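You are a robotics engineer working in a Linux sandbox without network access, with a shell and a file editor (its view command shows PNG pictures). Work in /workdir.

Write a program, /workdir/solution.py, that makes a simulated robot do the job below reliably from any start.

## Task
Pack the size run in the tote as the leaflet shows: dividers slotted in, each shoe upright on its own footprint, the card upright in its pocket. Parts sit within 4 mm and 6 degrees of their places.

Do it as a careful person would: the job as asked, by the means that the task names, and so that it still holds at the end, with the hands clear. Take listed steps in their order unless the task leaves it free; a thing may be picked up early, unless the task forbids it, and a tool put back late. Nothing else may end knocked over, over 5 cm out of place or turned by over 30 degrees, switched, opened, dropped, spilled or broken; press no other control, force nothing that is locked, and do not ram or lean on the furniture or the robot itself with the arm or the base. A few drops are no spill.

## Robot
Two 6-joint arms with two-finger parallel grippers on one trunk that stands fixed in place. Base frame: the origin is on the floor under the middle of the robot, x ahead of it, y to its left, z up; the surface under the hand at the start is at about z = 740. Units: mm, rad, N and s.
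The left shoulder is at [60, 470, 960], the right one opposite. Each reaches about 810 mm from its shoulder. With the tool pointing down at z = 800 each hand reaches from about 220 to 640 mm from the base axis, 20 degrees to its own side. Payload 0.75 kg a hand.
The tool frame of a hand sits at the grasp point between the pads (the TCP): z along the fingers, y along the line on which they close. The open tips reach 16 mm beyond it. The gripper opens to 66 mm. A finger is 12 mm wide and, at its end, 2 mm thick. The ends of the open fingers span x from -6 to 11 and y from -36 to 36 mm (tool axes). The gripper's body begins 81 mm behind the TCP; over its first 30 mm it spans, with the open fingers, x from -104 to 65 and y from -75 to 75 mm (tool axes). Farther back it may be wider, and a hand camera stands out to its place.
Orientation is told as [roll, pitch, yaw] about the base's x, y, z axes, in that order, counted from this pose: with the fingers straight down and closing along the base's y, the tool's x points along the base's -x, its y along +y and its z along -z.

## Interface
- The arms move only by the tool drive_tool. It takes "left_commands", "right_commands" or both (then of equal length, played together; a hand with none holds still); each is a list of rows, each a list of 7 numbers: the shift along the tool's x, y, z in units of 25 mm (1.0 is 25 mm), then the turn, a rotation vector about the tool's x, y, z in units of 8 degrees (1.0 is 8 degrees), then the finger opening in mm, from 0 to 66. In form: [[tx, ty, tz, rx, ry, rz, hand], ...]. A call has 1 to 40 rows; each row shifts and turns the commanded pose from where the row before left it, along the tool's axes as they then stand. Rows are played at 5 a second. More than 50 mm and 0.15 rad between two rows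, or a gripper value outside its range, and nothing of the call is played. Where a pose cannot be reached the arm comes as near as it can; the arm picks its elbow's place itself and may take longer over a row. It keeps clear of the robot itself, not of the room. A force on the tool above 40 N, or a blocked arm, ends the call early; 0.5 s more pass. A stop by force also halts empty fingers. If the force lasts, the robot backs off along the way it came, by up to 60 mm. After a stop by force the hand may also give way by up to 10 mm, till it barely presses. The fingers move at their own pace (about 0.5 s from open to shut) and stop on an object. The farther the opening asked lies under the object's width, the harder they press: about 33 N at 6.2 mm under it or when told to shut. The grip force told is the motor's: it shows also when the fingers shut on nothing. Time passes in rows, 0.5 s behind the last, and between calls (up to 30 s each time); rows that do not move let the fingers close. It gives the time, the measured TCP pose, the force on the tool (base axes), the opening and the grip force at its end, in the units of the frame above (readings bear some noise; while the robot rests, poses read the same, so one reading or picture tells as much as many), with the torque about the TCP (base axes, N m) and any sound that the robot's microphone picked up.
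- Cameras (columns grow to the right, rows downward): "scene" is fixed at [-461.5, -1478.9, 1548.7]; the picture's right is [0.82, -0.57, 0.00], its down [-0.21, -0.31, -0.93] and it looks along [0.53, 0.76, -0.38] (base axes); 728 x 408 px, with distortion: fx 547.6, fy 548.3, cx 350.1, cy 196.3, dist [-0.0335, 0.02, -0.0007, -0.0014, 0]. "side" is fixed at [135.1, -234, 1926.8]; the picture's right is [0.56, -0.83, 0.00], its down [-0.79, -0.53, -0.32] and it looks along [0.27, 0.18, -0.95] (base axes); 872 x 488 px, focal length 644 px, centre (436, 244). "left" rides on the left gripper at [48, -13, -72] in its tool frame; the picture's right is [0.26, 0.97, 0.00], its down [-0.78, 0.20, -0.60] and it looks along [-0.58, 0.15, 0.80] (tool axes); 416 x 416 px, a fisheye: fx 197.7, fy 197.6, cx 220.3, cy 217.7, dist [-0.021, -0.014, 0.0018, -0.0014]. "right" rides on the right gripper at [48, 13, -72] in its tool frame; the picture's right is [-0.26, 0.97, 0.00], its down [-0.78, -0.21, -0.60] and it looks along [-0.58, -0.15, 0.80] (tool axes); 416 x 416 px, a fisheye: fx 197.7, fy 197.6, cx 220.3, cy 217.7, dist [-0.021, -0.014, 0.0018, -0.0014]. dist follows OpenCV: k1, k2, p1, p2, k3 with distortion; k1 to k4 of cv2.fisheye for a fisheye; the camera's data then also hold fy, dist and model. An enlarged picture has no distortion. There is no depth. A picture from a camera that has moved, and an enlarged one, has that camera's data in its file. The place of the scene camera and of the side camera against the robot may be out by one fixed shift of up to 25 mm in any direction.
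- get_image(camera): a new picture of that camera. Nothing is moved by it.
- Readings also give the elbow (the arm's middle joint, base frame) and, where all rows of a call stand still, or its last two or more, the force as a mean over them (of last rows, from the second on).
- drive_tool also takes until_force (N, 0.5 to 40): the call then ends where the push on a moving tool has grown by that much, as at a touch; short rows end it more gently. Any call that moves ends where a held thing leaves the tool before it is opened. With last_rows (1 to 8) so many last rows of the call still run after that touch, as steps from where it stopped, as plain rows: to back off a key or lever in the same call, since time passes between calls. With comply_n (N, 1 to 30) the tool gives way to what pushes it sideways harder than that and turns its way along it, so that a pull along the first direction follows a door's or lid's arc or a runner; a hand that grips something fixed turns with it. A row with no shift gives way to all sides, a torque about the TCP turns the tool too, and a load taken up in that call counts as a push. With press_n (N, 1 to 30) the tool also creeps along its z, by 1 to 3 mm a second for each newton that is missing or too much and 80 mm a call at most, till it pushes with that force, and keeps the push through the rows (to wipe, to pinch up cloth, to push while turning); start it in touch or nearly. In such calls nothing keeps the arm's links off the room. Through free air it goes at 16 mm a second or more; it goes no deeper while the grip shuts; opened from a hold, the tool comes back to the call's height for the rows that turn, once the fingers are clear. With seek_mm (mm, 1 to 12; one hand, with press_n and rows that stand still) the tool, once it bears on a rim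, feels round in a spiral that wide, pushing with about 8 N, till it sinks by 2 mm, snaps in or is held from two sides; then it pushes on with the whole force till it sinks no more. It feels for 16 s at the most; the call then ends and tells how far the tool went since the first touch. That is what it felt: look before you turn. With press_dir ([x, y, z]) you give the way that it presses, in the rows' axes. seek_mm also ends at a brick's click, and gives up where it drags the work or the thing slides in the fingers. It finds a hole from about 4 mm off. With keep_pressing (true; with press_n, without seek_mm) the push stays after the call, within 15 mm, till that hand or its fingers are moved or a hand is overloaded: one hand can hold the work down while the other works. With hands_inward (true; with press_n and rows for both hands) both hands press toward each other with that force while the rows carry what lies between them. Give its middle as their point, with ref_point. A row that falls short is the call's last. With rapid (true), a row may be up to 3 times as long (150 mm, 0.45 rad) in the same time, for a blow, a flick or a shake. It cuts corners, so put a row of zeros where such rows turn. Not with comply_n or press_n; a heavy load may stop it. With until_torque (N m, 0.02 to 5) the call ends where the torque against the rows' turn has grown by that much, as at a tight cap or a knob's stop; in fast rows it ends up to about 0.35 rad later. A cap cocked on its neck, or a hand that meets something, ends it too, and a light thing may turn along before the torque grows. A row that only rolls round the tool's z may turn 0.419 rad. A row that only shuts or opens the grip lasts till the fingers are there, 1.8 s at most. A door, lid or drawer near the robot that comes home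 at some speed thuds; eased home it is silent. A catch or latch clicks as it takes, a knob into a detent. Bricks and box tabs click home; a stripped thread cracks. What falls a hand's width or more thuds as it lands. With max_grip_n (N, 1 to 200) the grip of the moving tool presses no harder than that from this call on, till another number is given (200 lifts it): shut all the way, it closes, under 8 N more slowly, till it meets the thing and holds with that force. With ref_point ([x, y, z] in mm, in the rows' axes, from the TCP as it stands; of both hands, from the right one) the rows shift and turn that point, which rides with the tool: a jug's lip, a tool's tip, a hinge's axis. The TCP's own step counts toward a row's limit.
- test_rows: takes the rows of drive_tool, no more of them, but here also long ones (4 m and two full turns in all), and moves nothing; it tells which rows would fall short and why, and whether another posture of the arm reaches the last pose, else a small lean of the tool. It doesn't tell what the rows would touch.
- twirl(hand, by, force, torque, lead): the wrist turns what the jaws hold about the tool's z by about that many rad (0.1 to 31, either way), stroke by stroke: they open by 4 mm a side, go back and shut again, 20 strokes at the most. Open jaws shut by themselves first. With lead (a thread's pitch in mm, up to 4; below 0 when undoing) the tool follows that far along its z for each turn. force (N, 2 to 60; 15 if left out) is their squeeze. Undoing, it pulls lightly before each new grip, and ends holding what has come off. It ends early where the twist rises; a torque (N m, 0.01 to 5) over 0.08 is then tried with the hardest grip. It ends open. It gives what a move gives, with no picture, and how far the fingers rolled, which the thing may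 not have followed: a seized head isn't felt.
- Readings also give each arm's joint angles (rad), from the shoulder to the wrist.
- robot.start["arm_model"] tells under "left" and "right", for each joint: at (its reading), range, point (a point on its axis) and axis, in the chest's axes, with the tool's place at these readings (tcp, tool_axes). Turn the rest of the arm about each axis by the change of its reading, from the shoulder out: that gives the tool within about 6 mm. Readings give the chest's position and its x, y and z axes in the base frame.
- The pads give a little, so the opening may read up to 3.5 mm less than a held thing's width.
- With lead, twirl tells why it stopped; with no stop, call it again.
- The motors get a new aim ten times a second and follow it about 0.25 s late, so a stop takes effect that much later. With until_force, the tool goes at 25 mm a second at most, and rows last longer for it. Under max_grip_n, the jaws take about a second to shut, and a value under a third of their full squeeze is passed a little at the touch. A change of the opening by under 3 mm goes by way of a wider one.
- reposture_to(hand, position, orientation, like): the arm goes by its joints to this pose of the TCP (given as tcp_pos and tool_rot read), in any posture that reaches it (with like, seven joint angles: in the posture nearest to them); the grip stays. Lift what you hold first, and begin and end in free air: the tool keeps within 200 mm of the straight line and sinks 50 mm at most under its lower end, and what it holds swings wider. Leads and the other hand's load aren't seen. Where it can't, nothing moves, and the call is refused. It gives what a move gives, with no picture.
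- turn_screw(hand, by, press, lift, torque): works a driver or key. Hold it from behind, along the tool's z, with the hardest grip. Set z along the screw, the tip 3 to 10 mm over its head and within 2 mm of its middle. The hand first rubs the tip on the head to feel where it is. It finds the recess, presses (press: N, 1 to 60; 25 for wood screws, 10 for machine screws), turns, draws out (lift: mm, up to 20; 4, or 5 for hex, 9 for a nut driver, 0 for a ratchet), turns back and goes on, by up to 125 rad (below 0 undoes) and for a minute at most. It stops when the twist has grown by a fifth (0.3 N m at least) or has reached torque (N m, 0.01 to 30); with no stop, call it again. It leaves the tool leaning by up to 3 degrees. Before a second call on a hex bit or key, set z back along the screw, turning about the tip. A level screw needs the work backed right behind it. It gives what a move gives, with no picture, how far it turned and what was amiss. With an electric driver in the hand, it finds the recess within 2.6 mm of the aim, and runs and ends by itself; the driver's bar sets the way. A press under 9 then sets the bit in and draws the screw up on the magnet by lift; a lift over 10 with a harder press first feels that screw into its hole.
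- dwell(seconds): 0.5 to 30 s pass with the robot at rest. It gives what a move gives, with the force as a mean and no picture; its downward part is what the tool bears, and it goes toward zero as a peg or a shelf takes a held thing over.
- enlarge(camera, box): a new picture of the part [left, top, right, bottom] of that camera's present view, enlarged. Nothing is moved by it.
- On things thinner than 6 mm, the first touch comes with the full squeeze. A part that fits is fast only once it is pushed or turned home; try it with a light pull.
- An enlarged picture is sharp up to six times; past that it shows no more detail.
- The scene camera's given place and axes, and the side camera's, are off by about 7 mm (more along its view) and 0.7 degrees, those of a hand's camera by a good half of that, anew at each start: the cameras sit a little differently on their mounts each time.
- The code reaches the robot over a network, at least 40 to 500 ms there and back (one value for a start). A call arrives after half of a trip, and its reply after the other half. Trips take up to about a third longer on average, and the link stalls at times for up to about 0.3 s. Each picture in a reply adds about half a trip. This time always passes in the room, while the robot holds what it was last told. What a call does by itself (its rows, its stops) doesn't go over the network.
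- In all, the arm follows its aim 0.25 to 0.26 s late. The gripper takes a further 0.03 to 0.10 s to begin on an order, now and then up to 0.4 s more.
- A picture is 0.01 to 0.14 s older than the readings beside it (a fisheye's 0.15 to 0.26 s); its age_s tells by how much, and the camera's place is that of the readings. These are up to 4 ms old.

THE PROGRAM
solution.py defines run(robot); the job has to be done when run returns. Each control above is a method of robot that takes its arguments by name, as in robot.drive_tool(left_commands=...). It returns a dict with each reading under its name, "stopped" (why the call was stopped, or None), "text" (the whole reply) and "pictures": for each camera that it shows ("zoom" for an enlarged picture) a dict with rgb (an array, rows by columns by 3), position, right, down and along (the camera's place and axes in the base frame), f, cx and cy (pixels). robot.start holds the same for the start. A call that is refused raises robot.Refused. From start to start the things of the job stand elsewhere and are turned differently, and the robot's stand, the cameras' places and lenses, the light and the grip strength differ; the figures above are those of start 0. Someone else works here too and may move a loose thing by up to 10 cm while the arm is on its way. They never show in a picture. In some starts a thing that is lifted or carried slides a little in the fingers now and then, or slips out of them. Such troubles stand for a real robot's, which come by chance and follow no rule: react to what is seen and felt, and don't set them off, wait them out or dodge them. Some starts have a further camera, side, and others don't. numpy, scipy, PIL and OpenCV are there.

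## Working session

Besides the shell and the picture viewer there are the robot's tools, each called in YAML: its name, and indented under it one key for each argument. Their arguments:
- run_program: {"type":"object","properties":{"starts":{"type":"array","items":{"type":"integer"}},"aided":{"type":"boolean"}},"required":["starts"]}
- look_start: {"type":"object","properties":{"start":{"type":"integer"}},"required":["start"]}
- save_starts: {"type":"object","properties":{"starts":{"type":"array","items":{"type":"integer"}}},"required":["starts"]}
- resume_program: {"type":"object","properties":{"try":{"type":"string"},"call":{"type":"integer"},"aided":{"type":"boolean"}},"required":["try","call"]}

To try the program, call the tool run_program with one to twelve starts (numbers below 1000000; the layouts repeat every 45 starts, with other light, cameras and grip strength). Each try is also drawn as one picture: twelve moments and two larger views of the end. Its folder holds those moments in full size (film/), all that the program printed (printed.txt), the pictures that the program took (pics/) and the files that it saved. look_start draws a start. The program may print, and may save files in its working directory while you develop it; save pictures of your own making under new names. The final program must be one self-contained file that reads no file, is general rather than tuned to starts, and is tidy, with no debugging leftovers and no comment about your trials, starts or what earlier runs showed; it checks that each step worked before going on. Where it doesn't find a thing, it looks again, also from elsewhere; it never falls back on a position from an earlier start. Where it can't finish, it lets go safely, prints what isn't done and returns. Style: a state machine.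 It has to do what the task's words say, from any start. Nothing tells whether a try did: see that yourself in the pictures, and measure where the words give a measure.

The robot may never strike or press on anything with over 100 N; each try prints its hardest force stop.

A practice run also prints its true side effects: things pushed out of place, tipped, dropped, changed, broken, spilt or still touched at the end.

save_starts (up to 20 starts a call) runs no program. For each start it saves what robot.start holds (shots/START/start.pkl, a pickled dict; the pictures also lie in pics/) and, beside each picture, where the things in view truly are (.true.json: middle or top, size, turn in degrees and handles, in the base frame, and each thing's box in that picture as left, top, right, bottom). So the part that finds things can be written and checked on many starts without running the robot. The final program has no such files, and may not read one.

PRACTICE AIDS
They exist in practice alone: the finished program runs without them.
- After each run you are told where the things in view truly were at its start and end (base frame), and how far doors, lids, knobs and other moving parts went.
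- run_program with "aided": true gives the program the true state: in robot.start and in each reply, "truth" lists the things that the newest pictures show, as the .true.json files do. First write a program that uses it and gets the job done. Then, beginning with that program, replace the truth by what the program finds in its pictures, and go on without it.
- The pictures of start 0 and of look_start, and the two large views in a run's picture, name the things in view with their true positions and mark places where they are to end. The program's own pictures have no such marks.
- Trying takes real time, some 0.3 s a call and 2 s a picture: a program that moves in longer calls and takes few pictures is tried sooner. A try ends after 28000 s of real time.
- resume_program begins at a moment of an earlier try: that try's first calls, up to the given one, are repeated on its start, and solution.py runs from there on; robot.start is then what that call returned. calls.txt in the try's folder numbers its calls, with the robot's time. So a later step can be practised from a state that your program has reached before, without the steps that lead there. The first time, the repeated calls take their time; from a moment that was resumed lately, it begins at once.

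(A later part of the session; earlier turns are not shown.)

```bash
cd /workdir/dev && cat src/60_bench.py src/70_plan.py
```

```text
# ---------------------------------------------------------------- the bench: room to move, and looking

DOWN = np.diag([-1.0, 1.0, -1.0, 1.0])      # the tool, pointing down and closing along y
CRUISE = 88.0                               # over all that stands on the table
LEAFLET = joined([box(180 + top / 2, 480, -280, 185, 0, top, ANY) for top in range(40, 281, 40)])
BACK_WALL = box(430, 600, -1000, 1000, 0, 900, ANY)
TRUNK = box(-300, 125, -1250, 310, -220, -120, ANY)     # from the left shoulder
SIGHT = unit(np.array([0.0, -0.3, 1.0]))    # the middle of what the fingers leave free of a picture
ATTITUDES = np.array([turn_z(yaw * DEG) @ turn_y(pitch * DEG) @ turn_x(roll * DEG) @ DOWN
                      for yaw in range(0, 360, 15) for pitch in (-40, -25, -10, 5, 20) for roll in (-25, 0, 25)])


class Relief:
    """The height of the bodies over each spot of the table, widened by a margin."""

    PITCH, CORNER = 2.0, np.array([-700.0, -1000.0])

    def __init__(self, bodies, margin):
        self.heights = np.zeros((1000, 650), np.float32)
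        triangles = np.vstack([body.points[body.mesh.faces] for body in bodies])
        triangles = triangles[np.argsort(triangles[:, :, 2].max(1))]
        for corners, top in zip(self.cells(triangles), triangles[:, :, 2].max(1)):
            cv2.fillConvexPoly(self.heights, corners, float(top))
        width = 2 * round(margin / self.PITCH) + 1
        self.heights = cv2.dilate(self.heights, cv2.getStructuringElement(cv2.MORPH_ELLIPSE, (width, width)))

    def cells(self, points):
        return np.rint((points[..., :2] - self.CORNER) / self.PITCH).astype(np.int32)

    def under(self, points):
        cells = np.clip(self.cells(points), 0, (649, 999))
        return self.heights[cells[..., 1], cells[..., 0]]

    def clearance(self, points):
        return (points[..., 2] - self.under(points)).min(-1)


class Bench:
    """The arms and the things, in the frame of the tote as it was first seen; the table is at z = 0."""

    def __init__(self, robot):
        self.robot = robot
        self.arms = []
        self.arms += [Arm(robot, side, self.arms, shift(-470, 0, -TABLE)) for side in ("left", "right")]
        self.tote = Body(TOTE, np.eye(4))
        self.things, self.tote_lost, self.headroom = [self.tote], False, CRUISE

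    def other(self, arm):
        return self.arms[arm is self.arms[0]]

    def standing(self, *but):
        """The things whose place is known and that no hand holds."""
        but = but + tuple(arm.load for arm in self.arms)
        return [thing for thing in self.things if thing.pose is not None and thing not in but]

    def in_tote(self, pose):
        return (np.abs((inverse(self.tote.pose) @ pose)[:2, 3]) < (HALF_LENGTH + 8, HALF_WIDTH)).all()

    def surroundings(self):
        return [Body(LEAFLET, np.eye(4)), Body(BACK_WALL, np.eye(4)), Body(TRUNK, self.arms[0].shoulder)]

    def airspace(self, arm, drops):
        """A test of whether the arm and its load are clear of everything at given joint angles.

        The other arm counts where it is when it has gone down by each of the drops.
        """
        relief, other = Relief(self.standing() + self.surroundings(), 10), self.other(arm)
        points = cloud(other.limbs() + other.carried(), 15)
        neighbour = cKDTree(np.vstack([points - UP * drop for drop in drops]))

        def free(joints):
            points = cloud(arm.limbs(joints, OPEN)[:4] + arm.carried(joints), 15)
            return (arm.allows(joints) and points[:, 2].min() > self.headroom - 6 and relief.clearance(points) > 5
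                    and neighbour.query(points, distance_upper_bound=22)[0].min() > 22)
        return free

    def route(self, arm, goal, free):
        """Joint angles that lead through free air to the goal, or None."""
        def leg(a, b):
            return all(free(joints) for joints in np.linspace(a, b, int(np.abs(b - a).sum() / 0.12) + 3)[1:-1])

        start = arm.joints
        if leg(start, goal):
            return [goal]
        for rise, fold in itertools.product((0.12, 0.3, 0.55), (0, 0.3, 0.6)):
            tuck = np.array([0, -rise - 0.6 * fold, fold, 0, rise - 0.4 * fold, 0])
            for via in ([(start + goal) / 2 + tuck], [start + tuck, goal + tuck]):
                path = [start] + via + [goal]
                if all(map(free, via)) and all(map(leg, path, path[1:])):
                    return path[1:]
        return None

    def travel(self, arm, goals, opening=None, drops=(0,)):
        """Takes the arm to the first of these joint angles to which the way is free."""
        free, tries = self.airspace(arm, drops), 0
        for goal in goals:
            if tries < 8 and free(goal):
                path, tries = self.route(arm, goal, free), tries + 1
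                if path:
                    return arm.follow(path, opening, pace=30 if arm.load else 47)
        raise NoWay(f"the {arm.side} arm finds no free way")

    def park(self, arm):
        """Draws the arm back, out of the other arm's way."""
        if arm.sign * (arm.shoulder[1, 3] - arm.tool[1, 3]) > 130:
            self.travel(arm, [np.array([waist * arm.sign, -0.2, 1.9, 0, 1.4, arm.joints[5] * 0.7])
                              for waist in (-0.1, 0.3, 0.7)])

    def viewpoints(self, arm, target, distances):
        """Joint angles from which the arm's camera sees the target, and the directions to the camera."""
        tools = np.repeat(ATTITUDES, len(distances), 0)
        cameras = tools @ arm.mount
        directions = -cameras[:, :3, :3] @ SIGHT
        tools[:, :3, 3] = target + directions * np.tile(distances, len(ATTITUDES))[:, None] - cameras[:, :3, 3]
        good = arm.reaches(tools) & (tools[:, 2, 3] > self.headroom + 25)
        return arm.nearest(tools[good]), directions[good]

    def face(self, arm, target, direction, distances):
        """Moves the arm so that it looks at the target, as nearly from this direction as it can."""
        joints, directions = self.viewpoints(arm, target, distances)
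        cost = np.linalg.norm(directions - unit(direction), axis=1) + 0.04 * np.abs(joints - arm.joints).sum(1)
        self.travel(arm, joints[np.argsort(cost)], OPEN, (0, 45, 90) if self.other(arm).load else (0,))

    def look(self, arm, points=None):
        view = arm.look(points)
        view.covers = arm.limbs()[:2] + self.other(arm).limbs()
        return view

    def view_of(self, target, direction, distances, points=None):
        """A view of the target from the nearer arm."""
        arm = min(self.arms, key=lambda arm: np.linalg.norm(arm.shoulder[:3, 3] - target))
        self.park(self.other(arm))
        self.face(arm, target, direction, distances)
        return self.look(arm, points)

    def views_of(self, stations, distances, points=None):
        """Views from those of the stations that can be reached; each is a target and the slant of the view."""
        views = []
        for target, slant in stations:
            with contextlib.suppress(NoWay):
                views.append(self.view_of(np.array(target), np.r_[slant, 1], distances, points))
        return views

    def anchor(self, view, others):
        """Corrects the view's pose by what it shows of the tote."""
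        fit = Fit([view], [self.tote], others, spread(1.5, 0.25), (4, 2, 1.2), view.pose)
        LOG('    anchor', round(fit.quality, 2), fit.matched, fit.vector / spread(1, 1))
        if fit.quality > 0.3 and fit.matched > 40:
            view.pose = inverse(fit.motion) @ view.pose
            view.covers = moved(view.covers, inverse(fit.motion) @ view.covers[0].pose)

    def follow_tote(self, views, others):
        """Brings the tote's pose up to date; returns False if the views show that it is gone."""
        fit = refine(views, [self.tote], others, spread((3, 3, 0.01), (0.001, 0.001, 1)))
        LOG('    tote', round(fit.quality, 2), fit.matched, fit.vector / spread(1, 1))
        if fit.quality > 0.55 and fit.matched > 150 and np.linalg.norm(fit.vector / spread(1.5, 0.4)) > 1:
            self.move_tote(fit.pose)
        return fit.quality > 0.25 or fit.expected < 250

    def move_tote(self, pose):
        move([thing for thing in self.standing() if self.in_tote(thing.pose)], pose)

    def tie(self, views, others):
        """Makes the views and the tote's pose agree."""
        if not self.follow_tote(views, others):
            self.tote_lost = True
            raise Trouble("the tote is not where it was")
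        for view in views:
            self.anchor(view, others)

    def look_with_both(self, arm, points):
        """A view from this arm, and one of the points from the other arm, both tied to the tote."""
        views = [self.look(arm), self.look(self.other(arm), points)]
        self.tie(views, self.standing() + arm.carried())
        return views

    def seek_tote(self, view, width, turns):
        """The Fit of the tote with all that is in it, within width and these turns of where it is expected."""
        group = [thing for thing in self.standing() if self.in_tote(thing.pose)]
        poses = [self.tote.pose @ turn_z(turn * DEG) for turn in turns]
        fits = [Fit([view], moved(group, pose), [], spread(20, 5), (14, 9, 5, 3, 2, 1.5))
                for pose in distinct(search([view], group, [], poses, width, width // 8 + 1), 2, 0)]
        fit = max(fits, key=lambda fit: fit.quality)
        LOG('sight', round(fit.quality, 2), fit.matched, to_vector(fit.pose) / spread(1, 1), view=view, bodies=[Body(TOTE, fit.pose)])
        return fit if fit.quality > 0.5 and fit.matched > 100 else None

    def views_round_tote(self, arm):
        """Takes the arm from place to place over the tote, and yields a view from each."""
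        self.park(self.other(arm))
        for x, y in ((0, 0), (-60, 100), (-60, -100), (60, 0)):
            self.face(arm, apply(self.tote.pose, (x, y, 0)), np.array([-0.4, 0.4 * arm.sign, 1]), [430])
            yield self.look(arm)

    def regain_tote(self, arm):
        for view in self.views_round_tote(arm):
            fit = self.seek_tote(view, 128, range(-24, 25, 8))
            if fit:
                self.move_tote(level(fit.pose))
                self.tote_lost = False
                return
        raise Trouble("the tote is not to be found")

    # calibration

    def learn(self, arm, view, width, turns):
        """Learns about the arm from where its view shows the tote; returns whether it does."""
        fit = self.seek_tote(view, width, turns)
        if fit is None:
            return False
        if not arm.sightings:
            arm.rough_shoulder = inverse(level(fit.pose)) @ arm.rough_shoulder
        view.pose = inverse(fit.pose) @ view.pose
        fit = Fit([view], [self.tote], [], spread(20, 5), (1.5,), view.pose)
        doubt = np.linalg.inv(fit.information + fit.prior) + np.diag(spread(0.4, 0.08) ** 2)
        weight = np.linalg.cholesky(np.linalg.inv(doubt)).T
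        arm.sightings.append((arm.readings, inverse(fit.motion) @ view.pose, weight))
        arm.balances.append(view.floor_balance(self.tote))
        misses = arm.calibrate()
        LOG('  misses', arm.side, misses.max().round(1), arm.errors / np.r_[spread(1, 1), [DEG] * 6, spread(1, 1)])
        if misses.max() > 9:
            raise Trouble("the sightings of the tote do not agree")
        return True

    def calibrate(self, arm):
        """Looks at the tote in very different postures and fits the arm's errors to what it sees."""
        arm.sightings = []
        if not any(self.learn(arm, view, 240, range(-24, 25, 8)) for view in self.views_round_tote(arm)):
            raise Trouble("the tote is not to be found")
        joints, directions = self.viewpoints(arm, np.array([-20, 20 * arm.sign, 0]), [250, 350, 450])
        joints = joints[directions[:, 2] > 0.62]
        for _ in range(16):
            seen = np.array([sighting[0] for sighting in arm.sightings] + [arm.readings])
            novelty = np.linalg.norm((joints[:, None] - seen) * (3, 2, 2, 1.5, 1.5, 0.7), axis=2).min(1)
            self.travel(arm, joints[np.argsort(-novelty)])
            self.learn(arm, self.look(arm), *((64, (-6, 0, 6)) if len(arm.sightings) < 4 else (0, (0,))))
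            if len(arm.sightings) == 10:
                return
        raise Trouble(f"the {arm.side} camera does not see the tote well enough")

    def confirm(self, arm):
        """Makes sure that the tote still stands where this arm has seen it."""
        if not any(self.learn(arm, view, 0, (0,)) for view in self.views_round_tote(arm)):
            raise Trouble("the tote is not where it was")



# ---------------------------------------------------------------- planning

BACK_OFF = shift(z=-55)                     # of a hand from a board that the other one holds
LEG_COST = 2.5                              # of one more regrasp, against the costs of awkward grasps
FINGER_ROOM = box(-45, 5, -50, 50, 0, 60, ANY)      # round a shoe that is yet to be taken
WORKTOP = np.array([(-220, -630), (195, 630)])      # the part of the table on which shoes may be put down
# Where the largest shoe can be held when it has fallen: across collar, heel, waist and toe, and beside its middle
# from sole to top. Each is x, y, z, the slope of the hold, its width and cost, and the middle and span of its pitches.
SHOE_HOLDS = [(-20, 0, 46, 0, 48, 0, 30, 60), (-44, 0, 32, 0, 49, 1, 90, 90), (-22, 0, 12, 0, 52, 1, 180, 60),
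              (60, 0, 16, 0, 54, 3, -90, 90), (48, 9, 22, 10, 38, 1, 0, 45), (27, 7, 27, 10, 50, 1.5, 0, 45),
              (-43, 17, 30, 0, 55, 2.5, 0, 45)]
FINGER_POINTS = np.vstack([FINGER.cloud(25), FINGER.cloud(3)[FINGER.cloud(3)[:, 2] > -25]])
HAND_POINTS = np.vstack([FINGER_POINTS, apply(MIRROR, FINGER_POINTS), PALM.cloud(25)])


def hand_cloud(gap):
    """Points on the hand, for one gap between the fingers or for each of many."""
    sides = np.repeat((0.5, -0.5, 0), [len(FINGER_POINTS)] * 2 + [len(PALM.cloud(25))])
    return HAND_POINTS + np.multiply.outer(gap, sides)[..., None] * (0, 1, 0)


def grasp_table(holds, rolls, flip_cost):
    """Poses of the tool in a part's frame, each with the width that the fingers close on and a cost.

    A hold is a pose with z toward the hand, a width, a cost and pitches; pitches and rolls map angles to costs.
    """
    return np.rec.array([(spot @ turn_y(-pitch * DEG) @ turn_x(roll * DEG) @ DOWN @ turn_z(flip * np.pi) @ FINGERTIPS,
                          width, cost + pitches[pitch] + rolls[roll] + flip * flip_cost)
                         for spot, width, cost, pitches in holds for pitch in pitches for roll in rolls for flip in (0, 1)],
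                        [("pose", float, (4, 4)), ("width", float), ("cost", float)])


def tumbled(pose):
    return lean(pose) > 7 * DEG or pose[2, 3] > FLOOR + 6


class Part(Body):
    """A thing to be packed; its place is given in the tote. It keeps the legs that went wrong with it."""

    def __init__(self, name, mesh, material, place):
        super().__init__(mesh)
        self.name, self.material, self.place, self.half = name, material, place, mesh.points[:, 0].max()
        self.stand, self.packed, self.placings, self.failures = None, False, 0, []

    @property
    def fallen(self):
        return isinstance(self, Shoe) and self.pose is not None and tumbled(self.pose)


class Board(Part):
    """A divider or the card. It fits either way round, and waits in a slot of a stand."""

    turns, drops = (np.eye(4), turn_z(np.pi)), (0,)
    play = spread((1, 1, 3), (0.3, 1, 0.3))

    def __init__(self, name, mesh, material, place, depth, stand, slot):
        super().__init__(name, mesh, material, place)
        self.stand, self.slot = stand, shift(0, slot * RACK_PITCH, STAND_FLOOR)
        offsets = [x for x in (0, 14, 26, 45, 70, 100) if x < self.half and (x or mesh is not LONG_DIVIDER)]
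        pitches = {pitch: (pitch / 40) ** 2 for pitch in range(-60, 61, 10)}
        self.grasps = grasp_table([(shift(x, 0, BOARD_HEIGHT - depth), np.ptp(mesh.points[:, 1]), (x / 60) ** 2, pitches)
                                   for x in sorted({*offsets, *(-x for x in offsets)})], {0: 0}, 0)

    def error(self, tote):
        """0 if both its lower corners are down in their slots, else infinite."""
        corners = apply(inverse(tote.pose @ self.place) @ self.pose, [(self.half, 0, 0), (-self.half, 0, 0)])
        seated = np.abs(corners[:, 1]).max() < 4 and corners[:, 2].max() < 3 + self.half / 42
        return 0 if seated and lean(self.pose) < 6 * DEG else np.inf


class Shoe(Part):
    """Where slanting fingers have no room in a cell, they let go one of the drops over its floor."""

    turns, drops = (np.eye(4),), (0, 3, 6, 10)
    play = spread((4, 4, 0.3), (0.2, 0.2, 3))

    def __init__(self, index):
        colour, scale = index // 2, SHOE_SCALES[index // 2]
        name = f"{('left', 'right')[index % 2]} {('pink', 'yellow', 'green', 'red')[colour]} shoe"
        super().__init__(name, SHOES[index], colour, cell(index, 0.995) @ shift(-0.6))
        pitches = {pitch: (pitch / (30 if pitch > 0 else 18)) ** 2 for pitch in range(-20, 56, 5)}
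        self.grasps = grasp_table([(shift(-20 * scale, 0, 62 * scale - depth), 48 * scale, cost, pitches)
                                   for depth, cost in ((13, 0), (9, 0.5), (6, 1.4))],
                                  {roll: (roll / 7) ** 2 for roll in range(-12, 13, 4)}, 0.45)
        self.rescue_grasps = grasp_table(
            [(shift(x * scale, y * scale, z * scale) @ turn_y(slope * DEG) @ turn_x(-np.sign(y) * 90 * DEG), width * scale,
              cost, {middle + pitch: (pitch / span) ** 2 for pitch in range(-span, span + 1, 15)})
             for x, offset, z, slope, width, cost, middle, span in SHOE_HOLDS for y in {offset, -offset}],
            {-14: 1.5, 0: 0, 14: 1.5}, 0)

    def error(self, tote):
        """How far it is from its place, as a share of what the task allows."""
        return (apart(level(tote.pose @ self.place), level(self.pose)) / (4, 6)).max() if not self.fallen else np.inf


class Leg:
    """An arm takes a part by a grasp and brings it to a goal, given in the tote; with a taker, to the other hand."""

    def __init__(self, part, arm, grasp, margin, goal):
        self.part, self.arm, self.grasp, self.width, self.goal = part, arm, grasp.pose, grasp.width, goal
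        self.opening = min(self.width + margin, OPEN)
        self.taker = self.source = self.stand = None
        self.tries = 0


class Planner:
    """Finds the cheapest way for a part from where it is to its place, among these obstacles."""

    def __init__(self, bench, part, obstacles):
        self.bench, self.part, self.obstacles = bench, part, obstacles
        self.grasps = part.rescue_grasps if part.fallen else part.grasps
        self.relief = Relief(obstacles + bench.surroundings(), 0)
        self.goals = [(bench.tote.pose @ part.place @ turn @ shift(z=drop), drop / 2.5)
                      for turn in part.turns for drop in part.drops]
        self.costs = np.array([self.grasps.cost + LEG_COST] * 2)
        for leg in part.failures:
            difference = (((self.grasps.pose - leg.grasp) / (0.6, 0.6, 0.6, 20)) ** 2).sum((1, 2))
            self.costs[bench.arms.index(leg.arm)] += 1.5 * np.exp(-difference)

    def effort(self, pose):
        """Per arm and grasp: what it costs to take the part from this pose, or to leave it there."""
        tools = np.array([pose, shift(z=CRUISE + 4) @ pose])[:, None] @ self.grasps.pose
        slant = 1 + tools[0, :, 2, 2]
        grounded = (tools[0, :, 2, :3] @ PALM.points.T).min(1) + tools[0, :, 2, 3] < 4
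        strain = np.array([arm.strain(tools).max(0) for arm in self.bench.arms]) + 5 * slant * self.part.fallen
        return np.float32(np.where(grounded | (slant > 0.57), np.inf, strain + self.costs / 2))

    def in_cell(self, pose):
        return self.bench.in_tote(pose) and not self.part.fallen

    def crowding(self, pose):
        """Per grasp: 0 if the hand has room with the part at this pose, 1 if it can barely open, else infinite.

        To take a part, the fingers may also wedge their way in, at a high cost.
        """
        tools = pose @ self.grasps.pose

        def clearance(margin):
            points = hand_cloud(np.minimum(self.grasps.width + margin, OPEN + 4))
            return self.relief.clearance(points @ tools[:, :3, :3].transpose(0, 2, 1) + tools[:, None, :3, 3])

        wide, narrow = (6, 0) if self.in_cell(pose) else (24, 10)
        lack = np.maximum(-clearance(2), 0) if pose is self.part.pose else np.inf
        return np.select([clearance(wide) > 0, clearance(narrow) > 0, lack < 14], [0, 1, 6 + lack / 2], np.inf)

    def leg(self, arm, grasp, source, goal):
        tight = source is not None and (self.in_cell(source) or self.crowding(source)[grasp])
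        return Leg(self.part, self.bench.arms[arm], self.grasps[grasp], 8 if tight else 21, inverse(self.bench.tote.pose) @ goal)

    def table_spots(self):
        """Poses on the table at which a shoe can be put down for a regrasp."""
        rooms = [Body(FINGER_ROOM, body.pose) for body in self.obstacles if isinstance(body, Shoe) and not body.packed]
        relief, spots = Relief(self.obstacles + rooms, 12), {}
        for x, y, side, yaw in itertools.product(range(150, -181, -30), range(615, 214, -20), (1, -1), range(0, 360, 30)):
            pose = shift(x, self.bench.tote.pose[1, 3] + y * side) @ turn_z(yaw * DEG)
            points = apply(pose, self.part.mesh.points)[:, :2]
            if (points == np.clip(points, *WORKTOP)).all() and not relief.under(points).any():
                spots[x // 90, y // 80, side, yaw] = pose
        return list(spots.values())

    def empty_cells(self):
        cells = [self.bench.tote.pose @ cell(index) for index in range(8)]
        return [pose for pose in cells if self.relief.under(apply(pose, SHOES[0].points)).max() < 2 * FLOOR]

    def by_relays(self, spots, ends=None):
        """The cost and the first leg of the best way via these spots; ends are other goals, each with its cost."""
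        ends = ends or self.goals
        poses, count = [self.part.pose] + spots + [pose for pose, _ in ends], 1 + len(spots)
        effort, checked = np.array([self.effort(pose) for pose in poses]), set()
        while True:
            remaining = np.float32([np.inf] * count + [cost for _, cost in ends])
            for _ in range(3):
                onward = effort + remaining[:, None, None]
                total = effort[:count] + onward.min(0)
                remaining[1:count] = total[1:].min((1, 2))
            if total[0].min() == np.inf:
                return np.inf, None
            stops, grasps = [0], []
            while stops[-1] < count:
                grasps.append(divmod(total[stops[-1]].argmin(), len(self.grasps)))
                stops.append(onward[:, grasps[-1][0], grasps[-1][1]].argmin())
            if checked.issuperset(stops):
                return total[0].min(), self.leg(*grasps[0], poses[0], poses[stops[1]])
            for stop in set(stops) - checked:
                effort[stop] += self.crowding(poses[stop])
            checked.update(stops)

    def by_hand_over(self, limit):
        """The cost and the leg of the best way through the air from hand to hand, if it is under the limit."""
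        take, *leave = (self.effort(pose) + self.crowding(pose) + self.costs / 2 + LEG_COST / 4
                        for pose in [self.part.pose] + [goal for goal, _ in self.goals])
        ways = sorted((take[giver, first] + leave[goal][1 - giver, second], giver, first, second, goal)
                      for giver, first in np.argwhere(take < limit) for goal in range(len(leave))
                      for second in np.flatnonzero(leave[goal][1 - giver] < limit))
        hand, grasps = hand_cloud(24), self.grasps.pose
        tree = cKDTree(hand)
        for cost, giver, first, second, goal in itertools.takewhile(lambda way: way[0] < limit, ways):
            if tree.query(apply(inverse(grasps[first]) @ grasps[second], hand), distance_upper_bound=20)[0].min() > 20:
                taker = self.leg(1 - giver, second, None, self.goals[goal][0])
                meeting = self.meeting(self.bench.arms[giver], grasps[first], taker)
                if meeting is not None:
                    leg = self.leg(giver, first, self.part.pose, meeting)
                    leg.taker = taker
                    return cost, leg
        return np.inf, None

    def meeting(self, giver, grasp, taker):
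        """A pose in the air at which both hands can hold the part, or None."""
        middle = sum(arm.shoulder[:3, 3] for arm in self.bench.arms) / 2
        relief = Relief(self.obstacles + self.bench.surroundings(), 14)
        found = []
        for x, y, z, yaw in itertools.product((300, 380), (0, -70, 70), (130, 190), range(0, 360, 30)):
            pose = shift(middle[0] + x, middle[1] + y, z) @ turn_z(yaw * DEG)
            holds = [(giver, pose @ grasp), (taker.arm, pose @ taker.grasp)]
            if all(arm.reaches(np.array([tool, tool @ BACK_OFF])).all() for arm, tool in holds):
                joints = np.array([arm.nearest(tool) for arm, tool in holds])
                found.append((((joints - (0, 0, 1.5, 0, 1.2, 0)) ** 2 @ (1, 1, 1, 1, 1, 0.3)).sum(), pose, joints))
        for _, pose, joints in sorted(found, key=lambda entry: entry[0])[:12]:
            one, two = (cloud(arm.limbs(angles)[2:4], 15) for arm, angles in zip((giver, taker.arm), joints))
            if cKDTree(one).query(two)[0].min() > 24 and relief.clearance(np.vstack([one, two])) > 20:
                return pose
        return None

    def best(self):
        direct = self.by_relays([])
        if direct[0] < 2.4 * LEG_COST:
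            return direct
        if isinstance(self.part, Shoe):
            return self.by_relays(self.table_spots() + self.empty_cells())
        return min(direct, self.by_hand_over(direct[0]), key=lambda way: way[0])

    def righting(self):
        """The leg that sets a fallen shoe on the table: so nearly upright that it settles on its sole, or else on its side."""
        ends, spots = [], self.table_spots()
        for roll, pitch in [*itertools.product((0, -15, 15, -29, 29, -38, 38), (0, -22, 22)), (95, 0), (-95, 0), (125, 0), (-125, 0)]:
            attitude = turn_y(pitch * DEG) @ turn_x(roll * DEG)
            attitude[2, 3] = 2 - apply(attitude, self.part.mesh.points)[:, 2].min()
            cost = min((roll / 15) ** 2, abs(roll) / 5) + (pitch / 15) ** 2
            ends += [(spot @ attitude, cost + abs(spot[1, 3]) / 300) for spot in spots[::len(spots) // 250 + 1]]
        cost, leg = self.by_relays([], ends)
        LOG('  righting', self.part.name, round(float(cost), 1), len(spots))
        return leg

    def ahead_of(self, earlier):
        """The leg, if any, by which a shoe had better cross over before the earlier ones fill their cells."""
        bench = self.bench
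        later = Planner(bench, self.part, bench.standing(self.part, *earlier)
                        + [Body(part.mesh, bench.tote.pose @ part.place) for part in earlier])
        if_left = np.inf if bench.in_tote(self.part.pose) else later.best()[0]
        if if_left < 4 * LEG_COST:
            return None
        arrival = np.min([later.effort(goal) + later.crowding(goal) + cost for goal, cost in self.goals], 0)
        spots = self.table_spots()
        ends = [(spot, (later.effort(spot) + arrival).min()) for spot in spots]
        ends += [(goal, cost + 6 * LEG_COST) for goal, cost in self.goals]
        cost, leg = self.by_relays(spots + self.empty_cells(), [end for end in ends if end[1] < np.inf])
        LOG('  ahead', self.part.name, round(float(if_left), 1), round(float(cost), 1))
        return leg if cost < if_left - 0.5 else None


def next_leg(bench, waiting):
    """The leg to be done now, for the parts that are still to be packed, in their order; None if there is no way."""
    def planner(part):
        return Planner(bench, part, bench.standing(part))

    def legs():
        yield from (planner(part).righting() for part in waiting if part.fallen)
        for index, part in enumerate(waiting):
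            if index and isinstance(waiting[0], Shoe) and isinstance(part, Shoe) and part.pose is not None:
                if 3 < part.error(bench.tote) < np.inf:
                    yield planner(part).ahead_of(waiting[:index])
        yield planner(waiting[0]).best()[1]

    return next(filter(None, legs()), None)
```

```bash
cd /workdir/dev && head -c 29000 src/80_job.py
```

```text
# ---------------------------------------------------------------- the job

PATIENCE = 24                               # plans and troubles in a row that bring no part to its place
SWEEPS = [[((x, y * side, 0), (-0.15, 0)) for side in (-1, 1) for x, y in ((-70, 290), (70, 290), (70, 490), (-70, 490))],
          [((x, y * side, 0), (-0.3, -0.3 * side)) for side in (1, -1) for y in (90, 380, 600) for x in (-130, 130)]]


class Job:
    """The state machine. Each state is a method that returns the next one, or raises Trouble."""

    def __init__(self, robot):
        self.bench, self.troubles = Bench(robot), (Trouble, robot.Refused)
        self.stands = rack, card_stand = [Body(RACK), Body(CARD_STAND)]
        across = turn_z(-90 * DEG)
        dividers = [Board(f"{name} divider", LONG_DIVIDER, BROWN, shift(0, side * CELL_WIDTH, FLOOR), 18, rack, side - 0.5)
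                    for name, side in (("right", -1), ("middle", 0), ("left", 1))]
        dividers.append(Board("cross divider", CROSS_DIVIDER, WHITE, shift(z=FLOOR) @ across, 16, rack, 1.5))
        self.shoes = [Shoe(index) for index in range(8)]
        self.card = Board("card", SIZE_CARD, CARD, shift(-HALF_LENGTH - 1.8, 0, POCKET_FLOOR) @ across, 10, card_stand, 0)
        self.parts = dividers + self.shoes + [self.card]
        self.bench.things += self.stands + self.parts
        self.leg = self.focus = None
        self.calibrated, self.surveyed, self.unsorted = False, False, []
        self.patience, self.progress = PATIENCE, 0

    def run(self):
        state = self.begin
        while state:
            LOG('==', state.__name__, self.leg and self.leg.part.name)
            try:
                state = state()
            except self.troubles as trouble:
                LOG('TROUBLE', trouble)
                print(f"{state.__name__}: {trouble}")
                self.patience -= 1
                state = self.recover if self.patience > 0 else self.finish

    # helpers

    @property
    def waiting(self):
        return [part for part in self.parts if not part.packed]

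    @property
    def goal(self):
        return self.bench.tote.pose @ self.leg.goal

    def group(self, thing):
        """The thing, with the stand that it is in and all else that is in that stand."""
        stand = thing if thing in self.stands else thing.stand
        others = [stand] + [part for part in self.parts if part.stand is stand] if stand else []
        return [thing] + [other for other in others if other is not thing]

    def forget(self, thing):
        self.focus = thing.pose[:3, 3]
        for body in self.group(thing):
            body.pose = None

    def fit_resting(self, thing, views):
        group = self.group(thing)
        sigma, pivot = (spread(4, 3), thing.middle) if thing in self.shoes and thing.fallen else (ON_TABLE, thing.pose[:3, 3])
        return refine(views, group, self.bench.standing(*group), sigma, shift(*pivot))

    def refit(self, part, view):
        """Brings the pose of a waiting part up to date; returns by how much it changed."""
        fit = self.fit_resting(part, [view])
        LOG('  refit', part.name, round(fit.quality, 2), fit.matched, fit.vector / spread(1, 1), TRUE(self, part, fit.pose), view=view, bodies=moved(self.group(part), fit.pose), others=self.bench.standing(*self.group(part)))
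        if fit.quality < 0.33:
            self.forget(part)
            raise Trouble(f"the {part.name} is not where it was")
        change = apart(part.pose, fit.pose)
        move(self.group(part), fit.pose)
        return change

    def review(self, views, things):
        """Checks the poses of waiting things against the views; returns whether all of them are still there."""
        for thing in things:
            near = best_views(views, thing.middle, 1)
            fit = self.fit_resting(thing, near) if near else None
            if fit and fit.expected > 50:
                LOG('  review', getattr(thing, 'name', 'stand'), round(fit.quality, 2), fit.expected, fit.vector / spread(1, 1))
                if fit.quality < 0.28:
                    self.forget(thing)
                elif fit.quality > 0.55 and (apart(thing.pose, fit.pose) > (8, 6)).any():
                    move(self.group(thing), fit.pose)
        return all(thing.pose is not None for thing in things)

    def loose_things(self):
        return self.stands + [part for part in self.waiting if part.stand is None]

    def seek(self, thing, views):
        """Searches the views for a stand with its boards, or for a part on its own."""
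        group = self.group(thing)
        model = [Body(body.mesh, np.eye(4) if body is thing else body.slot) for body in group]
        fit = find(views, model, self.bench.standing(), BROWN if thing in self.stands else thing.material)
        for body, copy in zip(group, moved(model, fit.pose) if fit else []):
            body.pose = copy.pose
        if self.surveyed and thing in self.shoes and not (fit and fit.quality > 0.72 and fit.matched > 45):
            self.seek_fallen(thing, views)

    def seek_fallen(self, shoe, views):
        """Looks closely at the patches of a shoe's colour, and searches there for the shoe in any attitude."""
        known = self.bench.standing(shoe)
        for spot in unexplained(views, shoe.material, known, 14, [30, 65, 100])[:2]:
            near = self.bench.views_of([(spot, slant) for slant in ((0, 0), (-0.4, 0.5), (-0.4, -0.5))],
                                       [270, 330], spot + lattice((-110, 110), [0]))
            fit = find_fallen(near, shoe.mesh, known, spot) if len(near) > 1 else None
            if fit and fit.quality > 0.55 and fit.matched > 100:
                shoe.pose = fit.pose if tumbled(fit.pose) else shift(z=FLOOR * self.bench.in_tote(fit.pose)) @ level(fit.pose)
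                LOG('  lies', shoe.name, round(fit.quality, 2), shoe.fallen, TRUE(self, shoe, shoe.pose))
                return

    def measure_load(self, arm, sigma):
        """Measures with both cameras how the hand holds its load; returns by how much that has changed."""
        held, others = arm.carried(), self.bench.standing()
        corners = lattice((-40, 40), [0])
        views = self.bench.look_with_both(arm, np.vstack([held[0].points, *(held[0].points[:, None] * (1, 1, 0) + corners)]))
        pivot = frame(held[0].pose[:3, :3], (arm.tool @ inverse(FINGERTIPS))[:3, 3])
        fit = refine(views, held, others, sigma, pivot)
        if fit.quality < 0.6:
            rough = refine(views[1:], held, others, spread(8, 10), pivot)
            fit = max(fit, refine(views, moved(held, rough.pose), others, spread(3, 3), pivot), key=lambda fit: fit.closeness)
        LOG('  load', arm.load.name, round(fit.quality, 2), fit.matched, fit.vector / spread(1, 1), fit.sigma / spread(1, 1), TRUE(self, arm.load, fit.pose), views=views, bodies=[Body(arm.load.mesh, fit.pose), self.bench.tote], others=others)
        if fit.quality < 0.4:
            arm.slipped = arm.gap < 0.1
            raise Unseen(f"the {arm.load.name} is not to be seen in the hand")
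        arm.hold = inverse(arm.tool) @ fit.pose
        return apart(held[0].pose, fit.pose)

    def measure_placed(self, part, views):
        """Measures a part that was put down; returns how far it is from its place."""
        fit = refine(views, [part], self.bench.standing(), part.play)
        LOG('  check', part.name, round(fit.quality, 2), fit.matched, fit.vector / spread(1, 1), fit.sigma / spread(1, 1), TRUE(self, part, fit.pose), views=views, bodies=[Body(part.mesh, fit.pose)], others=self.bench.standing(part))
        if fit.quality < 0.4:
            part.packed = False
            self.forget(part)
            raise Trouble(f"the {part.name} is not where it was put")
        part.pose = fit.pose
        return part.error(self.bench.tote)

    def hover(self):
        """Brings the load over its goal."""
        arm = self.leg.arm
        tool = self.goal @ inverse(arm.hold)
        tool = shift(z=CRUISE + 5 - min(apply(self.goal, arm.load.mesh.points)[:, 2].min(), self.lowest(tool))) @ tool
        self.bench.travel(arm, [arm.nearest(shift(z=more) @ tool) for more in (12, 30, 60)])
        arm.slide(tool)

    def watch(self):
        """Lets the other arm look on, from another side at each try, and measures the load."""
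        arm, watcher = self.leg.arm, self.bench.other(self.leg.arm)
        directions = np.array([(-0.1, watcher.sign, 0.9), (-0.6, 0.6 * watcher.sign, 1), (-1, 0.4 * watcher.sign, 1)])
        index = -1 - self.leg.tries if arm.load.mesh in (CROSS_DIVIDER, SIZE_CARD) else self.leg.tries
        self.bench.face(watcher, arm.carried()[0].middle - 30 * UP, directions[index % 3], [280, 340, 420])
        self.measure_load(arm, spread((3, 2, 3), (3, 4, 2)))

    def lowest(self, tool):
        return apply(tool, hand_cloud(self.leg.opening))[:, 2].min()

    # states

    def begin(self):
        for arm in self.bench.arms:
            arm.take_command()
        return self.calibrate

    def calibrate(self):
        for arm in self.bench.arms[::-1]:
            self.bench.calibrate(arm)
        self.bench.confirm(self.bench.arms[1])
        self.calibrated = True
        return self.survey

    def survey(self):
        """Finds the things whose place is not known: first near the last trouble, then all over the table."""
        near = [] if self.focus is None else [[(self.focus * (1, 1, 0), (slant, 0)) for slant in (-0.15, -0.7)]]
        self.focus, views = None, []
        for stations in near + SWEEPS:
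            fresh = self.bench.views_of(stations, [252 + self.bench.headroom])
            views += fresh
            LOG('survey', views=fresh)
            self.review(fresh, [thing for thing in self.loose_things() if thing.pose is not None])
            self.unsorted += [pair for pair in zip(self.shoes[::2], self.shoes[1::2])
                              if pair not in self.unsorted and all(shoe.pose is None for shoe in pair)]
            for thing in self.loose_things():
                if thing.pose is None:
                    self.seek(thing, views)
            if all(part.pose is not None for part in self.waiting):
                break
        if self.waiting and self.waiting[0].pose is None:
            self.patience -= PATIENCE // 3
            raise Trouble(f"the {self.waiting[0].name} is not to be found")
        return self.tell_feet

    def tell_feet(self):
        """Looks closely at each pair to tell its left shoe from its right."""
        for pair in [pair for pair in self.unsorted if all(shoe.pose is not None for shoe in pair)]:
            votes = []
            for shoe, twin in (pair, pair[::-1]):
                view = self.bench.view_of(shoe.middle, UP, [230, 280], shoe.points)
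                self.refit(shoe, view)
                own, mirrored = (Fit([view], [Body(mesh, shoe.pose)], self.bench.standing(shoe), ON_TABLE, (1.5, 1))
                                 for mesh in (shoe.mesh, twin.mesh))
                votes.append(own.closeness - mirrored.closeness)
            LOG('feet', np.array(votes))
            if sum(votes) < 0:
                pair[0].pose, pair[1].pose = pair[1].pose, pair[0].pose
            self.unsorted.remove(pair)
        return self.plan

    def plan(self):
        SAVE(self)
        waiting, self.surveyed, self.bench.headroom = self.waiting, True, CRUISE
        if len(self.parts) - len(waiting) > self.progress:
            self.patience, self.progress = PATIENCE, len(self.parts) - len(waiting)
        self.patience -= 1
        if self.patience < 0:
            return self.finish
        if not waiting:
            return self.inspect
        if waiting[0].pose is None:
            return self.survey
        self.leg = next_leg(self.bench, waiting)
        if self.leg is None:
            waiting[0].packed = waiting[0].error(self.bench.tote) < 0.92
            raise Trouble(f"there is no way to move the {waiting[0].name}")
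        LOG('plan 0', self.leg.part.name, DESCRIBE(self.leg))
        return self.pick

    def pick(self):
        bench, part, arm, grasp = self.bench, self.leg.part, self.leg.arm, self.leg.grasp
        self.focus = part.pose[:3, 3]
        lift = max(CRUISE + 4, part.points[:, 2].max() + 12) - self.lowest(part.pose @ grasp)
        bench.park(bench.other(arm))
        bench.travel(arm, [arm.nearest(shift(z=lift + more) @ part.pose @ grasp) for more in (45, 10, 70)], OPEN)
        view = bench.look(arm)
        change = self.refit(part, view)
        if not self.review([view], [thing for thing in self.loose_things() if thing.pose is not None
                                    and thing not in self.group(part) and apart(thing.pose, part.pose)[0] < 160]):
            return self.survey
        if (change > (12, 8)).any():
            return self.plan
        arm.slide(shift(z=lift) @ part.pose @ grasp)
        if (self.refit(part, bench.look(arm)) > (5, 4)).any():
            return self.plan
        tool = part.pose @ grasp
        arm.slide(shift(z=lift - 5) @ aslant(tool, lift), opening=self.leg.opening)
        arm.lower(tool, 10, 2.5, slack=8 if part.fallen else 3)
        arm.settle(tool, 1.2)
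        arm.seize(part, part.pose, self.leg.width)
        self.leg.source, part.stand = None if part.fallen else (part.pose, part.stand), None
        arm.rise(CRUISE)
        return self.hand_over if self.leg.taker else self.carry

    def hand_over(self):
        bench, part, giver, leg = self.bench, self.leg.part, self.leg.arm, self.leg.taker
        taker = leg.arm
        bench.park(taker)
        bench.travel(giver, [giver.nearest(self.goal @ inverse(giver.hold))])
        bench.face(taker, giver.carried()[0].middle, np.array([-1, 0.3 * taker.sign, 0.8]), [280, 340])
        self.measure_load(giver, spread((3, 2, 3), (2, 4, 1.5)))
        tool = giver.tool @ giver.hold @ leg.grasp
        bench.travel(taker, [taker.nearest(tool @ BACK_OFF)], leg.opening)
        try:
            taker.slide(tool @ shift(z=-25))
            taker.slide(tool)
            taker.settle(tool, 1.0)
            taker.seize(part, giver.tool @ giver.hold, leg.width)
            giver.load, self.leg = None, leg
        finally:
            empty = giver if taker.load else taker
            empty.grip(leg.opening)
            empty.slide(empty.tool @ BACK_OFF)
        return self.carry

    def carry(self):
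        self.bench.park(self.bench.other(self.leg.arm))
        self.hover()
        if isinstance(self.leg.part, Board):
            return self.set_down if self.leg.stand else self.insert
        return self.set_down if self.bench.in_tote(self.goal) else self.lay_aside

    def insert(self):
        """Slots a board in corner first. The card also feels its way along the tote's wall."""
        arm, part = self.leg.arm, self.leg.part
        mouth, wall = (POCKET_TOP, self.bench.tote.pose[:3, 0]) if part is self.card else (RIM, np.zeros(3))

        def tool(along, height, tilt=12.0, press=0.0):
            """With the low corner at this height and the other one tilt higher."""
            tilted = shift(part.half + along) @ turn_y(tilt / 2 / part.half) @ shift(-part.half)
            return shift(*wall * press + UP * (height - self.goal[2, 3])) @ self.goal @ tilted @ inverse(arm.hold)

        self.watch()
        arm.slide(tool(-3, RIM + 12, press=-4))
        arm.lower(tool(-3, RIM + 5, press=-4), 10)
        self.measure_load(arm, spread(1.5, 1.0))
        arm.lower(tool(-3, mouth + 3, press=-4), 6, 2.0)
        arm.settle(tool(-3, mouth + 3, press=2), 1.2)
        arm.lower(tool(-3, mouth - 5, press=2), 6, 2.0)
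        arm.ease_to(tool(1.2, mouth - 5, press=2), 0)
        arm.ease_to(tool(1.2, mouth - 6, 0, press=2), 0)
        LOG('  level', arm.force, TRUE(self, part, arm.tool @ arm.hold))
        for height in (mouth - 17, self.goal[2, 3] + 20, self.goal[2, 3] + 2):
            arm.lower(tool(0, height, 0, press=1), 7, 2.0, slack=np.inf)
            if self.measure_load(arm, spread((1.5, 1.5, 3), (1, 2, 1)))[1] * DEG * part.half > 4:
                break       # it rubs on a wall and turns in the fingers; let go, it slides home
        if apply(arm.tool, arm.foot)[:, 2].max() > mouth - 3:
            raise Trouble(f"the {part.name} has not gone into its slots")
        return self.release

    def set_down(self):
        arm = self.leg.arm
        self.watch()
        arm.lower(shift(z=22 if self.leg.stand else 14) @ self.goal @ inverse(arm.hold), 10, 4.0)
        self.measure_load(arm, spread(2, 1.5))
        tool = self.goal @ inverse(arm.hold)
        arm.lower(shift(z=5) @ tool, 10, 2.0, slack=5)
        arm.settle(tool, 0.9)
        arm.lower(tool, 6, slack=10)
        return self.release

    def lay_aside(self):
        """Puts a shoe on the table, from where it will be taken anew."""
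        with contextlib.suppress(NoWay, Unseen):
            self.watch()
        tool = self.goal @ inverse(self.leg.arm.hold)
        self.leg.arm.lower(shift(z=max(3 - self.lowest(tool), 0)) @ tool, 9, slack=15)
        return self.release

    def release(self):
        arm, part = self.leg.arm, self.leg.part
        part.pose, part.stand, self.focus = self.goal, self.leg.stand, self.goal[:3, 3]
        if self.bench.in_tote(part.pose):
            part.pose[2, 3] = part.place[2, 3]
        arm.let_go()
        arm.rise(CRUISE + 30)
        arm.grip(OPEN)
        if part.fallen:
            self.forget(part)
            return self.survey
        return self.check

    def check(self):
        """Measures the part that was let go. Unless it is well within its place, it will be taken again."""
        arm, part = self.leg.arm, self.leg.part
        if not self.bench.in_tote(part.pose):
            self.refit(part, self.bench.look(arm))
            return self.plan
        error = self.measure_placed(part, self.bench.look_with_both(arm, np.vstack([part.points - 40, part.points + 40])))
        part.packed = error < min(0.55 + 0.12 * part.placings, 0.85)
        part.placings += 1
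        if part.packed and isinstance(part, Board):
            part.pose = self.goal
        LOG('  miss', round(error, 2), part.packed)
        return self.plan

    def inspect(self):
        """Looks over the packed tote once more, from both sides."""
        bench, views = self.bench, []
        for arm in bench.arms:
            bench.park(bench.other(arm))
            for x, slant in ((-110, -0.6), (70, -0.1)):
                bench.face(arm, apply(bench.tote.pose, (x, 70 * arm.sign, 30)), np.array([slant, 0, 1]), [230, 280])
                views.append(bench.look(arm))
        bench.tie(views, bench.standing())
        for part in self.shoes + [self.card]:
            part.packed = self.measure_placed(part, best_views(views, part.middle, 3)) < 0.92
            LOG('  final', part.name, part.packed, round(part.error(bench.tote), 2))
        return self.plan if self.waiting else self.finish

    def recover(self):
        """Brings both hands into free air after a trouble, and finds the state to go on from."""
        bench = self.bench
        for arm in bench.arms:
            if arm.load and not arm.feels():
                arm.load.pose = arm.tool @ arm.hold
                self.forget(arm.load)
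                arm.load, bench.headroom = None, 2 * CRUISE     # it may lie on top of anything
        for arm in bench.arms:
            if not arm.load and not arm.opening:
                arm.let_go()
            arm.rise(bench.headroom)
        if not self.calibrated:
            return self.calibrate
        if bench.tote_lost:
            bench.regain_tote(min(bench.arms, key=lambda arm: bool(arm.load)))
        leg = self.leg
        if not any(arm.load for arm in bench.arms):
            if leg and leg.part.pose is not None:
                leg.part.failures.append(leg)
            self.leg = None
            return self.survey
        leg.tries += 1
        if leg.source and leg.tries > (1 if isinstance(leg.part, Shoe) else 5):
            return self.turn_back
        return self.hand_over if leg.taker else self.carry

    def turn_back(self):
        """Makes the place from which the part was taken its goal."""
        leg = self.leg
        leg.goal, leg.stand = inverse(self.bench.tote.pose) @ leg.source[0], leg.source[1]
        leg.taker = leg.source = None
        leg.part.failures.append(leg)
        return self.carry

    def finish(self):
        """Lays down what a hand may still hold, draws both arms back and reports."""
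        for arm in self.bench.arms:
            with contextlib.suppress(*self.troubles):
                if arm.load:
                    arm.lower(shift(z=-arm.carried()[0].points[:, 2].min()) @ arm.tool, 8)
            with contextlib.suppress(*self.troubles):
                arm.let_go()
                arm.rise(CRUISE + 30)
                self.bench.park(arm)
        print("Not packed: " + ", ".join(part.name for part in self.waiting) if self.waiting else "The tote is packed.")


def run(robot):
    Job(robot).run()
```

```bash
cd /workdir/dev && tail -c +29001 src/80_job.py
```

```text
(no output)
```

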